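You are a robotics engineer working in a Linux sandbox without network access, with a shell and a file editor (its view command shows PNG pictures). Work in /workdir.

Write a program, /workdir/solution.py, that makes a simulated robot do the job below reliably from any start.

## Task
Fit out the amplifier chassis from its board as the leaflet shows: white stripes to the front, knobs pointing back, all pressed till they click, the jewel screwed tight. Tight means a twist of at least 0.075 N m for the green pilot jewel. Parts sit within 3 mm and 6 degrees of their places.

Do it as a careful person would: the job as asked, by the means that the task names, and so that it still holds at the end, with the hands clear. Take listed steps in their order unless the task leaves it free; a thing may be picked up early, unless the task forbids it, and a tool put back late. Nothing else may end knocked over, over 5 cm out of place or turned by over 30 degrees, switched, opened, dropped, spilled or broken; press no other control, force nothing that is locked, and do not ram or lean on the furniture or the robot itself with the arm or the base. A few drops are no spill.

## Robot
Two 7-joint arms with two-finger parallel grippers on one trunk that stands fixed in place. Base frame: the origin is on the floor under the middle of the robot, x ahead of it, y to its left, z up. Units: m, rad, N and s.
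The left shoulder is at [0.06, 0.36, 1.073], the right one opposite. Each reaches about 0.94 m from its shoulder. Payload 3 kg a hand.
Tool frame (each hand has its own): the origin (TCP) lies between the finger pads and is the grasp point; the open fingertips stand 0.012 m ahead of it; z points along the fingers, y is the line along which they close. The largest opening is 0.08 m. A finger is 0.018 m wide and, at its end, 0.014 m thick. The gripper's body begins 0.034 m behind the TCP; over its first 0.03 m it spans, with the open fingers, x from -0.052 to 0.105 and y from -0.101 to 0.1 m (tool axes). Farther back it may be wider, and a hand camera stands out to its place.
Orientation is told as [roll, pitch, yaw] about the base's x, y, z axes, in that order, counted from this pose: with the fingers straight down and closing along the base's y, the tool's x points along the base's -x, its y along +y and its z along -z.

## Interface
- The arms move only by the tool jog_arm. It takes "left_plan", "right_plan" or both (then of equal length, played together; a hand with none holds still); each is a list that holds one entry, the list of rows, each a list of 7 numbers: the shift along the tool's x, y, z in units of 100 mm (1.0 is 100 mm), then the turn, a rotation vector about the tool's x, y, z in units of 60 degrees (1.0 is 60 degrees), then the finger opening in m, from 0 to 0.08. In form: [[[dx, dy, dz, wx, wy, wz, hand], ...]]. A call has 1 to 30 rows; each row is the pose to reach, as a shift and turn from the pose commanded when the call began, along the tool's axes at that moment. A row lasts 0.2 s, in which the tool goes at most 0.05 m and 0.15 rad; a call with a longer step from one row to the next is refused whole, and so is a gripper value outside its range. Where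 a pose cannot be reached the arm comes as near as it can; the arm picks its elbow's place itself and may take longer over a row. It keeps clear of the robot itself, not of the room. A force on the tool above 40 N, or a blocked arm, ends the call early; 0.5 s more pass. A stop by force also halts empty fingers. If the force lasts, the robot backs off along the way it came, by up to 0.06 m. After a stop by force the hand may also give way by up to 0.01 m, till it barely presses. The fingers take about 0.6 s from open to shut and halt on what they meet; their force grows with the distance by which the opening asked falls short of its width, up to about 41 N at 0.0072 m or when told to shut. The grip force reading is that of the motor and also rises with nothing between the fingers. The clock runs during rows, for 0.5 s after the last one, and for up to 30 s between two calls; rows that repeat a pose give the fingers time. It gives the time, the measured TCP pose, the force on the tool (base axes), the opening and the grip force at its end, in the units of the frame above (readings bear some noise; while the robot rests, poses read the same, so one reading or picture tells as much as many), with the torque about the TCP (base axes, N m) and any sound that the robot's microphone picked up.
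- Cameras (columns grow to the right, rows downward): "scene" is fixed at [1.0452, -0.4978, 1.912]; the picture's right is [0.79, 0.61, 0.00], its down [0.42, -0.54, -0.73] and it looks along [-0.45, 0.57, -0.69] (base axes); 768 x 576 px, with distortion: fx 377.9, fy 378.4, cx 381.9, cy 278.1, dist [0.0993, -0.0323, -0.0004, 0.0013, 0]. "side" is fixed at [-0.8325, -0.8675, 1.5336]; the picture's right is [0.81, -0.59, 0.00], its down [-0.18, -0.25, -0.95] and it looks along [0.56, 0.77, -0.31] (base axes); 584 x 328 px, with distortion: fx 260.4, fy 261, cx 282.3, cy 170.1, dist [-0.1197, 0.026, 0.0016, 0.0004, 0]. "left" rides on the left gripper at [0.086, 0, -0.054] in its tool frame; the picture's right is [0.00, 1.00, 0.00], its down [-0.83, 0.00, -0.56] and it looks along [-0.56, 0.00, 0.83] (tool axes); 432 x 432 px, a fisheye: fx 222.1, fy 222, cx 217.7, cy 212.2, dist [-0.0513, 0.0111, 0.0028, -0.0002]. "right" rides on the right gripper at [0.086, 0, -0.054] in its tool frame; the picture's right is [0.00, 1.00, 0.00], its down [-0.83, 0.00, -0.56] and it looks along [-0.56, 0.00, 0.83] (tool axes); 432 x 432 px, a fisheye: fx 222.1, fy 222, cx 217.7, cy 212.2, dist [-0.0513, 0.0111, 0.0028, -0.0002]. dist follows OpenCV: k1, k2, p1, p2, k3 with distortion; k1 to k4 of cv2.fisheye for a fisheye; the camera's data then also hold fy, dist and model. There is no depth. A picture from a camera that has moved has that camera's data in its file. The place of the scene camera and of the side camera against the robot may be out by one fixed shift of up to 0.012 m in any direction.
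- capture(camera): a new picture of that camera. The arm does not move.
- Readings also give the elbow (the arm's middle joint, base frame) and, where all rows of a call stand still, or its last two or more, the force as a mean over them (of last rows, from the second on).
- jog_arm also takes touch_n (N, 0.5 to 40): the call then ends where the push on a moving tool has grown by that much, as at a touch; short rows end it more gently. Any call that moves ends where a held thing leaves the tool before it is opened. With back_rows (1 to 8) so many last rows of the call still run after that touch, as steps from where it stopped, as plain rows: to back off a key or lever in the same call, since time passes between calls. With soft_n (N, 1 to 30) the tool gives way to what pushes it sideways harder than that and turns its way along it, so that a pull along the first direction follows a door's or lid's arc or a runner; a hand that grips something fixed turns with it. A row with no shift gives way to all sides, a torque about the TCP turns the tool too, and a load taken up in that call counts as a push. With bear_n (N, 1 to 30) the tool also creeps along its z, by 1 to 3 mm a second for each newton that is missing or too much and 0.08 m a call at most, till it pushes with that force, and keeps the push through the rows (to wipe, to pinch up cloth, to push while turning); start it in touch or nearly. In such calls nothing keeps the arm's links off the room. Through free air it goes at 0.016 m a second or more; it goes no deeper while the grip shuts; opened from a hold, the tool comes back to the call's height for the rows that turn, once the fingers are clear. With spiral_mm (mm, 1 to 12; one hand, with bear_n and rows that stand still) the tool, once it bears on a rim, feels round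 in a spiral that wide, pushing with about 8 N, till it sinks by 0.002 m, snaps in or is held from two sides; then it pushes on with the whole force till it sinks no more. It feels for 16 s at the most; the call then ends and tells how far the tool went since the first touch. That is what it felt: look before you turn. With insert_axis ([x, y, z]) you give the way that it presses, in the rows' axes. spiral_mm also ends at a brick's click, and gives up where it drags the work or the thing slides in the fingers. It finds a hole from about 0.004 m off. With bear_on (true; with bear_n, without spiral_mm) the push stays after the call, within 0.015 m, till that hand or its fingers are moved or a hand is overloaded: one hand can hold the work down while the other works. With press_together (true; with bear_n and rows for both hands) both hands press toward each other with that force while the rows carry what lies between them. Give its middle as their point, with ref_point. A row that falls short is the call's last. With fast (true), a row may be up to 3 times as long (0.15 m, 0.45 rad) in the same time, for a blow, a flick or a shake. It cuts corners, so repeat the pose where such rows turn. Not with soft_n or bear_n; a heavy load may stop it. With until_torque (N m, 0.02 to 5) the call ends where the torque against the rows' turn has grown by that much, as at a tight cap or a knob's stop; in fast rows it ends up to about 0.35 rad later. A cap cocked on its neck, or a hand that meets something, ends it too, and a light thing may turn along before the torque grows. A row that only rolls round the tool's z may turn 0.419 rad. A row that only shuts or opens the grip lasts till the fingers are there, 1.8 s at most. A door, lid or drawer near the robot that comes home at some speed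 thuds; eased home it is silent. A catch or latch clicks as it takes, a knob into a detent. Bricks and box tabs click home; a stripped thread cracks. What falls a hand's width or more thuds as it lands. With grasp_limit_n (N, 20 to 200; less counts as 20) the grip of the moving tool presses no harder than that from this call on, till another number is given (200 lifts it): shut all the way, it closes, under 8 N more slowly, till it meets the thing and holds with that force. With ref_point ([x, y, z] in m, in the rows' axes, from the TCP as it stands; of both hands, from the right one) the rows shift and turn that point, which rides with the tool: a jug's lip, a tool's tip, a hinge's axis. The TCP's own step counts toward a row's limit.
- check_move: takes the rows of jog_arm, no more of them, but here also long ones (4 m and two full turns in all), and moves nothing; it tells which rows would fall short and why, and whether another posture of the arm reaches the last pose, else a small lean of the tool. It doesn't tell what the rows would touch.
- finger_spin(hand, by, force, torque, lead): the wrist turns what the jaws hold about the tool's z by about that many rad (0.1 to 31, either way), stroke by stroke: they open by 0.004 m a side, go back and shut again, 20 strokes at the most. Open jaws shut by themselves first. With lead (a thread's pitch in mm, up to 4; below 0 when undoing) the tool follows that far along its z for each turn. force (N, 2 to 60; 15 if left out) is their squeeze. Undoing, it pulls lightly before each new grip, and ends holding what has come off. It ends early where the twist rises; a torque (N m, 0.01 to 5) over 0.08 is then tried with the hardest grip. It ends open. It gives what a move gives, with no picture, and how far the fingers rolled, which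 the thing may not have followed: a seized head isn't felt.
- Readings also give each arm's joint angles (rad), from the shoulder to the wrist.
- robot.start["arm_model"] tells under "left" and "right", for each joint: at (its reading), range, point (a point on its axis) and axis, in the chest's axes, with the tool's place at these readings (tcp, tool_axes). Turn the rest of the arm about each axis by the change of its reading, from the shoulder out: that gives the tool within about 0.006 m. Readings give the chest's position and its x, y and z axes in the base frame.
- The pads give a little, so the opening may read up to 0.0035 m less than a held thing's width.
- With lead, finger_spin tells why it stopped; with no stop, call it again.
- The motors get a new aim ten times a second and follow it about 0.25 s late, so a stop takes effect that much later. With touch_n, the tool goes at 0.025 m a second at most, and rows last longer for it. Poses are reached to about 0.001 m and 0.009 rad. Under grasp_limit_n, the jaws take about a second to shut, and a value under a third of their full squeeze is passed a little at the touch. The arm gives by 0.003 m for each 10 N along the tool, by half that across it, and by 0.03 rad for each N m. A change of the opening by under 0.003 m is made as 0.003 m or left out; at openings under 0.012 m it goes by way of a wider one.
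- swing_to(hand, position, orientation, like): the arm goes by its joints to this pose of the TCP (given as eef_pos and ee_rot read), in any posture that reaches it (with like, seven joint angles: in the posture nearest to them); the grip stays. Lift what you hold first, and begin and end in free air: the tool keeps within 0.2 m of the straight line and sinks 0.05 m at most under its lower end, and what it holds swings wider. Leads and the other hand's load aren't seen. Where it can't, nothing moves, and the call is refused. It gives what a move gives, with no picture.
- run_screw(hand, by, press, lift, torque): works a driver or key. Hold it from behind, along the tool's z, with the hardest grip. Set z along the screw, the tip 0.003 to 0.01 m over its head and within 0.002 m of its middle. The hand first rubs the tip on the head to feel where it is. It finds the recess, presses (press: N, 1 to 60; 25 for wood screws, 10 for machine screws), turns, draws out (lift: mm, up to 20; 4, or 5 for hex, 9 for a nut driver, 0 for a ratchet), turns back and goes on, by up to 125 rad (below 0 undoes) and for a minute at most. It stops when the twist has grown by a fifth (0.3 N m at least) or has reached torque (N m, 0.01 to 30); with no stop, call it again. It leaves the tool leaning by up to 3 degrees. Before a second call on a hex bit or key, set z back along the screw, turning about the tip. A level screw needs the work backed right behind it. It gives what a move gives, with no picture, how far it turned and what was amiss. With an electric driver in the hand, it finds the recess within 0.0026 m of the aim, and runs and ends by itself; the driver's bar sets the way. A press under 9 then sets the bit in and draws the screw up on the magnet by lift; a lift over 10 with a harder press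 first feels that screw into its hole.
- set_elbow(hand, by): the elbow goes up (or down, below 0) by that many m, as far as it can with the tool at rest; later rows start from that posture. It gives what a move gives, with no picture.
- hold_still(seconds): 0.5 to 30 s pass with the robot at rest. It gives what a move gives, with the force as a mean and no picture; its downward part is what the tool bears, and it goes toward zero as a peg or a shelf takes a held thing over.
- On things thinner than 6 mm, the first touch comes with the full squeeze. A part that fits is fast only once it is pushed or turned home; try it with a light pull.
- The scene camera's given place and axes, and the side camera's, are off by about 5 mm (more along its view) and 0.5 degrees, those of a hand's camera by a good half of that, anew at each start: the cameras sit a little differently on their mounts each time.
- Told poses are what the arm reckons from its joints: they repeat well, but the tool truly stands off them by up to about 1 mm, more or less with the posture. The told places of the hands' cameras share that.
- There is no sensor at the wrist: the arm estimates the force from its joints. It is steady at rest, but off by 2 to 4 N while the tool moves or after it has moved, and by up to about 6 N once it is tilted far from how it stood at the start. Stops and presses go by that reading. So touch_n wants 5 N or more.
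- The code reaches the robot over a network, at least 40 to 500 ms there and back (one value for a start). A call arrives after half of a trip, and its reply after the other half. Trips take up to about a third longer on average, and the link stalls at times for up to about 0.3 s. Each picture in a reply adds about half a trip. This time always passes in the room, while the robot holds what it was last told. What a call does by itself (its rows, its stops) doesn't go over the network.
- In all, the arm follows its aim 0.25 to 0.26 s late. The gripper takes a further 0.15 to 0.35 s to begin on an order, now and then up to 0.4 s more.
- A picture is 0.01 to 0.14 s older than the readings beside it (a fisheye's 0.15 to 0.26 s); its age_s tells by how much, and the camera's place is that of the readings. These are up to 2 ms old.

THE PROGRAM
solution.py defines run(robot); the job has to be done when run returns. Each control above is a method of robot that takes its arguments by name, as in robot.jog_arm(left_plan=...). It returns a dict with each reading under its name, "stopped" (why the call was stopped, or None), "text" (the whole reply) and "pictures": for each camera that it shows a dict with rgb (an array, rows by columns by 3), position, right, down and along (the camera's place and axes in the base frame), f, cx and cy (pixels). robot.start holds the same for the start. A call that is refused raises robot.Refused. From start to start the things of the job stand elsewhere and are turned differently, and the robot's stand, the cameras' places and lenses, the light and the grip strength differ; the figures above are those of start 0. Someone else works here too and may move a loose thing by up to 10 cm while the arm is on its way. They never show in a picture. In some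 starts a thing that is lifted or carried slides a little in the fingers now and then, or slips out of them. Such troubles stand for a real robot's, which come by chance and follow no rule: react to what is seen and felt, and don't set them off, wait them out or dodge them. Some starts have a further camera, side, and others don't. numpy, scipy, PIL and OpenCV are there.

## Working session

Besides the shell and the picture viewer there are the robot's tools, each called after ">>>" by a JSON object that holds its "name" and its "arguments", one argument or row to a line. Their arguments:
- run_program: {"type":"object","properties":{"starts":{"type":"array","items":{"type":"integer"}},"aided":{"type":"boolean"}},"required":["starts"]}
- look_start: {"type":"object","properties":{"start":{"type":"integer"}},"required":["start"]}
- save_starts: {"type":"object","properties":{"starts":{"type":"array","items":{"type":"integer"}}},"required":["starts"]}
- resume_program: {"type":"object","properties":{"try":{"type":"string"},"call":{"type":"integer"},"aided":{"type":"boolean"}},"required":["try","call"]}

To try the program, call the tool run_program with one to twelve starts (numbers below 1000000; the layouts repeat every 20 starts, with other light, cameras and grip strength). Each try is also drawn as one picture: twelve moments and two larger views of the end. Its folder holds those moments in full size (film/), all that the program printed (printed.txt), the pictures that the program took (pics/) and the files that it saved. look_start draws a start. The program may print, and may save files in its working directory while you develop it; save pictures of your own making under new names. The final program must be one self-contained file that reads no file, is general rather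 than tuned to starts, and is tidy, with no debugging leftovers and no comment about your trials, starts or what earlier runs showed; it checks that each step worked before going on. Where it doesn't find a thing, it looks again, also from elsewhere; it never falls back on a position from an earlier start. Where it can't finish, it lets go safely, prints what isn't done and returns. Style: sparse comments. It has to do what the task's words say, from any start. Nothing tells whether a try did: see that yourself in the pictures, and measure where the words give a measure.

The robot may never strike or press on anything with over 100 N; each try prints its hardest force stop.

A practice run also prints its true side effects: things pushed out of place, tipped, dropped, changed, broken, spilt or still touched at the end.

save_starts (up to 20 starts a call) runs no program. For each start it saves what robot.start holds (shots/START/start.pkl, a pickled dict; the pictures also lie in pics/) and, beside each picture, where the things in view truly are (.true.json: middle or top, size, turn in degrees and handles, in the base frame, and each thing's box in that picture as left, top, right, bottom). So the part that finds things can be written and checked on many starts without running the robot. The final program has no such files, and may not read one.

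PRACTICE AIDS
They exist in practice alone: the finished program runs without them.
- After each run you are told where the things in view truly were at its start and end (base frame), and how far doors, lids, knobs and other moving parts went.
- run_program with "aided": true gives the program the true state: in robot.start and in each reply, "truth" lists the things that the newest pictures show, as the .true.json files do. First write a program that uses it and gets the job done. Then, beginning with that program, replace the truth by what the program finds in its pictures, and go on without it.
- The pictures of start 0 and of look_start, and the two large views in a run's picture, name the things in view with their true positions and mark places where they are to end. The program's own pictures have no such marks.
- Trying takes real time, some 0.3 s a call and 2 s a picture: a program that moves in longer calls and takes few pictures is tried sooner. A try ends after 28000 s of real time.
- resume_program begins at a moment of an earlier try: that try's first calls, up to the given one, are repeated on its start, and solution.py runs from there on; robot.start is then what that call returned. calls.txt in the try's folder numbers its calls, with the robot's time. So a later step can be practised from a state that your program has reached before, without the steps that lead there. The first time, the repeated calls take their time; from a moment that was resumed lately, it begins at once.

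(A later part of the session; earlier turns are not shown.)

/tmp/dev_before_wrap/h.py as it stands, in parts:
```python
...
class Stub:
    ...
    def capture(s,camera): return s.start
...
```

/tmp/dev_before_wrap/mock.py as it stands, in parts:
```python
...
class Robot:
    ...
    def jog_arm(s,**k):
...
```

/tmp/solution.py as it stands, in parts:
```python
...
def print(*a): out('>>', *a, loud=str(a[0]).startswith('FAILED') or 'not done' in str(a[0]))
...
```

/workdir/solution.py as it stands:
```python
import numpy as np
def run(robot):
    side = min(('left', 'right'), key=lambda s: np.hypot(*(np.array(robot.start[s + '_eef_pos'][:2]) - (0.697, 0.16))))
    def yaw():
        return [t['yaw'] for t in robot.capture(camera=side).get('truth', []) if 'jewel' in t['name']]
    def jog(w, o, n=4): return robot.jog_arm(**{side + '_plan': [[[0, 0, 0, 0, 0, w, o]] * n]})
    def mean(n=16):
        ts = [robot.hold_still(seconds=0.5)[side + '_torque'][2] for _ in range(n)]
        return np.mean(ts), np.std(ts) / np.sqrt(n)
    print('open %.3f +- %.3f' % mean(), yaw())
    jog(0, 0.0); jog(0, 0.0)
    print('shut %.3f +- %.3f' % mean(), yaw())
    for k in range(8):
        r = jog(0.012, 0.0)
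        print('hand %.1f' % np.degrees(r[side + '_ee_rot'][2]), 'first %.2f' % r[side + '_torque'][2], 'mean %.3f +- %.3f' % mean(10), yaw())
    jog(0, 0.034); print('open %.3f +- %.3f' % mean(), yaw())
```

>>> {"name": "resume_program", "arguments": {
  "try": "047_start84",
  "call": 112,
  "aided": true
}}

```text
start 84: the program ran to its end; ended at 552 s after 150 calls; force stops 0; side effects: none; picture: runs/050_start84/film.png
truly, at the start (base frame, m): blue filter can middle [0.75, 0.365, 0.934], turned -65.0 degrees; brown-based rectifier valve middle [0.75, 0.29, 0.937], turned -120.0 degrees; tall power valve middle [0.825, 0.29, 0.947], turned -75.0 degrees; tall power valve middle [0.825, 0.365, 0.947], turned -110.0 degrees; small preamp valve middle [0.825, -0.172, 0.924], turned -90.0 degrees; small preamp valve middle [0.825, -0.227, 0.924], turned -90.0 degrees; small preamp valve middle [0.825, -0.282, 0.924], turned -90.0 degrees; valve shield middle [0.75, -0.172, 0.926], turned -90.0 degrees; valve shield middle [0.75, -0.227, 0.926], turned -90.0 degrees; valve shield middle [0.75, -0.282, 0.926], turned -90.0 degrees; oxblood pointer knob middle [0.68, 0.29, 0.904], turned -50.0 degrees; oxblood pointer knob middle [0.68, 0.365, 0.904], turned -115.0 degrees; green pilot jewel middle [0.68, -0.225, 0.903], turned -90.0 degrees; amplifier chassis middle [0.763, 0.05, 0.954], turned -90.0 degrees; amplifier kit board middle [0.755, 0.05, 0.894], turned -90.0 degrees; flux cleaner spray trigger middle [0.955, -0.39, 1.06], turned to -0.0 degrees (shut 0.0, open 20.0)
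truly, at the end (base frame, m): blue filter can middle [0.75, 0.365, 0.934], turned -65.0 degrees; brown-based rectifier valve middle [0.75, 0.29, 0.937], turned -120.0 degrees; tall power valve middle [0.825, 0.29, 0.947], turned -75.0 degrees; tall power valve middle [0.825, 0.365, 0.947], turned -110.0 degrees; small preamp valve middle [0.825, -0.172, 0.924], turned -90.0 degrees; small preamp valve middle [0.825, -0.227, 0.924], turned -90.0 degrees; small preamp valve middle [0.825, -0.282, 0.924], turned -90.0 degrees; valve shield middle [0.75, -0.172, 0.926], turned -90.0 degrees; valve shield middle [0.75, -0.227, 0.926], turned -90.0 degrees; valve shield middle [0.75, -0.282, 0.926], turned -90.0 degrees; oxblood pointer knob middle [0.68, 0.29, 0.904], turned -50.0 degrees; oxblood pointer knob middle [0.68, 0.365, 0.904], turned -115.0 degrees; green pilot jewel middle [0.697, 0.16, 0.955], turned -154.0 degrees; amplifier chassis middle [0.763, 0.05, 0.954], turned -90.0 degrees; amplifier kit board middle [0.755, 0.05, 0.894], turned -90.0 degrees; rechargeable cell middle [0.935, 0.15, 0.887], turned -172.0 degrees
truly, parts that move: flux cleaner spray trigger turns from 0 (shut) to 20 (open) degrees: -0 at the start, -0 to -0 on the way, -0 at the end
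open 0.087 +- 0.001 [-151.0]
shut 0.087 +- 0.001 [-151.0]
hand 47.4 first 0.14 mean 0.053 +- 0.001 [-151.0]
hand 46.7 first 0.12 mean 0.020 +- 0.007 [-152.0]
hand 45.9 first 0.27 mean 0.125 +- 0.015 [-152.0]
hand 45.3 first 0.25 mean 0.133 +- 0.010 [-152.0]
hand 44.7 first 0.11 mean 0.101 +- 0.004 [-152.0]
hand 43.7 first 0.10 mean 0.090 +- 0.002 [-153.0]
hand 43.2 first 0.20 mean 0.133 +- 0.004 [-154.0]
hand 42.8 first 0.28 mean 0.052 +- 0.026 [-154.0]
open -0.082 +- 0.001 [-154.0]
```

```bash
cp /tmp/solution_clean_047.py /workdir/solution.py; cd /workdir/runs; grep -h "'by'" 046_start78/log.txt | cut -c1-220; grep -h -i -o -E '.{60}rose.{0,140}' */printed.txt */log.txt 2>/dev/null | sort | uniq -c | sort -rn | head -12; ls -d 00* 01* | tr '\n' ' '
```

```text
 255.0 . l {'by': 1.5707963267948966, 'force': 15, 'torque': 0.1} [697.  159.6 964.3] [-0.4, 0.4, -1.8] 0.0318 fingers rolled: 1.571 strokes: 2 
 267.4 . l {'by': 1.5707963267948966, 'force': 15, 'torque': 0.1} [697.  159.6 964. ] [-1.4, 0.9, -2.8] 0.0318 fingers rolled: 1.571 strokes: 2 
 280.4 . l {'by': 1.5707963267948966, 'force': 15, 'torque': 0.1} [696.8 159.5 963.6] [-2.1, -0.2, -2.0] 0.0318 fingers rolled: 1.571 strokes: 2 
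 293.2 . l {'by': 1.5707963267948966, 'force': 15, 'torque': 0.1} [697.1 159.3 963.2] [-0.9, 0.1, -2.0] 0.0318 fingers rolled: 1.571 strokes: 2 
 305.6 . l {'by': 1.5707963267948966, 'force': 15, 'torque': 0.1} [697.2 160.  962.9] [-0.8, 1.1, -1.8] 0.0318 fingers rolled: 1.571 strokes: 2 
 318.1 . l {'by': 1.5707963267948966, 'force': 15, 'torque': 0.1} [696.8 159.9 962.4] [-0.5, -0.8, -2.2] 0.0318 fingers rolled: 1.571 strokes: 2 
 330.9 . l {'by': 1.5707963267948966, 'force': 15, 'torque': 0.1} [697.2 159.5 962.9] [-1.9, -0.6, -3.1] 0.0318 fingers rolled: 1.571 strokes: 2 
 343.9 . l {'by': 1.5707963267948966, 'force': 15, 'torque': 0.1} [697.2 159.5 962.8] [-0.5, 0.8, -2.4] 0.0318 fingers rolled: 1.571 strokes: 2 
 356.9 . l {'by': 1.5707963267948966, 'force': 15, 'torque': 0.1} [697.1 159.3 961.9] [-1.2, -0.2, -2.5] 0.0322 fingers rolled: 1.571 strokes: 2 
 369.4 . l {'by': 1.5707963267948966, 'force': 15, 'torque': 0.1} [697.3 159.6 961.6] [0.2, -0.2, -0.6] 0.0322 fingers rolled: 1.571 strokes: 2 
 382.4 . l {'by': 1.5707963267948966, 'force': 15, 'torque': 0.1} [696.8 159.6 961.9] [0.1, -0.2, -2.7] 0.0322 fingers rolled: 1.571 strokes: 2 
 402.9 . l {'by': 1.5707963267948966, 'force': 15, 'torque': 0.1} [696.4 159.8 961.2] [-0.7, 0.3, -2.0] 0.0322 fingers rolled: 1.082 strokes: 3 stopped: the twist at the wrist rose to the torque asked for 
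 419.2 . l {'by': 0.5, 'force': 25, 'torque': 0.13} [697.  159.9 961.4] [1.1, 0.9, -1.2] 0.0318 fingers rolled: 0.035 strokes: 2 stopped: the twist at the wrist rose to the torque asked for 
 433.8 . l {'by': 0.5, 'force': 25, 'torque': 0.13} [697.2 160.1 961.7] [0.3, 0.4, -1.6] 0.0318 fingers rolled: 0.035 strokes: 2 stopped: the twist at the wrist rose to the torque asked for 
     77 rs rolled: 0.035 strokes: 2 stopped: the twist at the wrist rose to the torque asked for 
     35 gers rolled: 1.1 strokes: 3 stopped: the twist at the wrist rose to the torque asked for 
     18 rs rolled: 0.035 strokes: 2 stopped: the twist at the wrist rose to the torque asked for
      6 rs rolled: 0.017 strokes: 2 stopped: the twist at the wrist rose to the torque asked for 
      6 rs rolled: 0.017 strokes: 2 stopped: the twist at the wrist rose to the torque asked for
      5 rs rolled: 1.082 strokes: 3 stopped: the twist at the wrist rose to the torque asked for 
      3 rs rolled: 0.733 strokes: 2 stopped: the twist at the wrist rose to the torque asked for 
      2 gers rolled: 1.1 strokes: 3 stopped: the twist at the wrist rose to the torque asked for
      1 rs rolled: 2.496 strokes: 4 stopped: the twist at the wrist rose to the torque asked for
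      1 rs rolled: 1.292 strokes: 3 stopped: the twist at the wrist rose to the torque asked for 
      1 rs rolled: 1.134 strokes: 3 stopped: the twist at the wrist rose to the torque asked for
      1 rs rolled: 1.117 strokes: 3 stopped: the twist at the wrist rose to the torque asked for
002_start0 003_start0 004_start0 005_start0 006_start0 007_start0 008_start0 009_start0 010_start0 011_start0 012_start1 012_start2 012_start3 012_start4 013_start10 013_start11 013_start12 013_start13 013_start14 013_start15 013_start16 013_start5 013_start6 013_start7 013_start8 013_start9 014_start12 015_start12 016_start12 017_start12 018_start12 018_start7 019_start12 
```

```bash
cat > /tmp/probe3.py <<'E'
import numpy as np
def run(robot):
    side = min(('left', 'right'), key=lambda s: np.hypot(*(np.array(robot.start[s + '_eef_pos'][:2]) - (0.697, 0.16))))
    def yaw():
        return [t['yaw'] for t in robot.capture(camera=side).get('truth', []) if 'jewel' in t['name']]
    def jog(w, o, n=4): return robot.jog_arm(**{side + '_plan': [[[0, 0, 0, 0, 0, w, o]] * n]})
    def series(tag, o, n):
        out = []
        for k in range(n):
            r = jog(0.006, o)
            out.append(r[side + '_torque'][2])
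        print(tag, 'hand %.1f' % np.degrees(r[side + '_ee_rot'][2]), 'mean %.3f sd %.3f' % (np.mean(out), np.std(out)), np.round(out, 2).tolist(), yaw())
    series('open', 0.034, 12)
    jog(0, 0.0); jog(0, 0.0)
    for _ in range(4): series('shut', 0.0, 6)
    jog(0, 0.034); jog(0, 0.034)
    series('open', 0.034, 12)
E
cp /tmp/probe3.py /workdir/solution.py
```

```text
(no output)
```

>>> {"name": "resume_program", "arguments": {
  "try": "047_start84",
  "call": 112,
  "aided": true
}}

```text
start 84: the program ran to its end; ended at 442 s after 58 calls; force stops 0; side effects: none; picture: runs/051_start84/film.png
truly, at the start (base frame, m): blue filter can middle [0.75, 0.365, 0.934], turned -65.0 degrees; brown-based rectifier valve middle [0.75, 0.29, 0.937], turned -120.0 degrees; tall power valve middle [0.825, 0.29, 0.947], turned -75.0 degrees; tall power valve middle [0.825, 0.365, 0.947], turned -110.0 degrees; small preamp valve middle [0.825, -0.172, 0.924], turned -90.0 degrees; small preamp valve middle [0.825, -0.227, 0.924], turned -90.0 degrees; small preamp valve middle [0.825, -0.282, 0.924], turned -90.0 degrees; valve shield middle [0.75, -0.172, 0.926], turned -90.0 degrees; valve shield middle [0.75, -0.227, 0.926], turned -90.0 degrees; valve shield middle [0.75, -0.282, 0.926], turned -90.0 degrees; oxblood pointer knob middle [0.68, 0.29, 0.904], turned -50.0 degrees; oxblood pointer knob middle [0.68, 0.365, 0.904], turned -115.0 degrees; green pilot jewel middle [0.68, -0.225, 0.903], turned -90.0 degrees; amplifier chassis middle [0.763, 0.05, 0.954], turned -90.0 degrees; amplifier kit board middle [0.755, 0.05, 0.894], turned -90.0 degrees; flux cleaner spray trigger middle [0.955, -0.39, 1.06], turned to -0.0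 degrees (shut 0.0, open 20.0)
truly, at the end (base frame, m): blue filter can middle [0.75, 0.365, 0.934], turned -65.0 degrees; brown-based rectifier valve middle [0.75, 0.29, 0.937], turned -120.0 degrees; tall power valve middle [0.825, 0.29, 0.947], turned -75.0 degrees; tall power valve middle [0.825, 0.365, 0.947], turned -110.0 degrees; small preamp valve middle [0.825, -0.172, 0.924], turned -90.0 degrees; small preamp valve middle [0.825, -0.227, 0.924], turned -90.0 degrees; small preamp valve middle [0.825, -0.282, 0.924], turned -90.0 degrees; valve shield middle [0.75, -0.172, 0.926], turned -90.0 degrees; valve shield middle [0.75, -0.227, 0.926], turned -90.0 degrees; valve shield middle [0.75, -0.282, 0.926], turned -90.0 degrees; oxblood pointer knob middle [0.68, 0.29, 0.904], turned -50.0 degrees; oxblood pointer knob middle [0.68, 0.365, 0.904], turned -115.0 degrees; green pilot jewel middle [0.697, 0.16, 0.955], turned -154.0 degrees; amplifier chassis middle [0.763, 0.05, 0.954], turned -90.0 degrees; amplifier kit board middle [0.755, 0.05, 0.894], turned -90.0 degrees; rechargeable cell middle [0.935, 0.15, 0.887], turned -172.0 degrees
truly, parts that move: flux cleaner spray trigger turns from 0 (shut) to 20 (open) degrees: -0 at the start, -0 to -0 on the way, -0 at the end
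open hand 43.6 mean 0.055 sd 0.030 [0.08, 0.1, 0.1, 0.08, 0.04, 0.01, 0.02, 0.02, 0.06, 0.06, 0.03, 0.06] [-151.0]
shut hand 41.9 mean 0.205 sd 0.026 [0.18, 0.17, 0.21, 0.2, 0.22, 0.25] [-153.0]
shut hand 39.9 mean 0.197 sd 0.023 [0.18, 0.17, 0.21, 0.24, 0.19, 0.19] [-154.0]
shut hand 37.8 mean 0.287 sd 0.027 [0.27, 0.26, 0.27, 0.27, 0.33, 0.32] [-154.0]
shut hand 35.5 mean 0.373 sd 0.025 [0.38, 0.38, 0.38, 0.4, 0.38, 0.32] [-154.0]
open hand 30.5 mean 0.015 sd 0.066 [-0.04, -0.04, -0.03, -0.05, -0.04, -0.04, -0.01, 0.11, 0.11, 0.13, 0.03, 0.05] [-154.0]
```

```bash
cp /tmp/solution_clean_047.py /workdir/solution.py; cd /workdir; cmp solution.py runs/047_start91/solution.py && echo "identical to the file run on starts 82-91"; python3 -m py_compile solution.py && tail -4 solution.py
```

```text
identical to the file run on starts 82-91


def run(robot):
    Job(robot).run()
```

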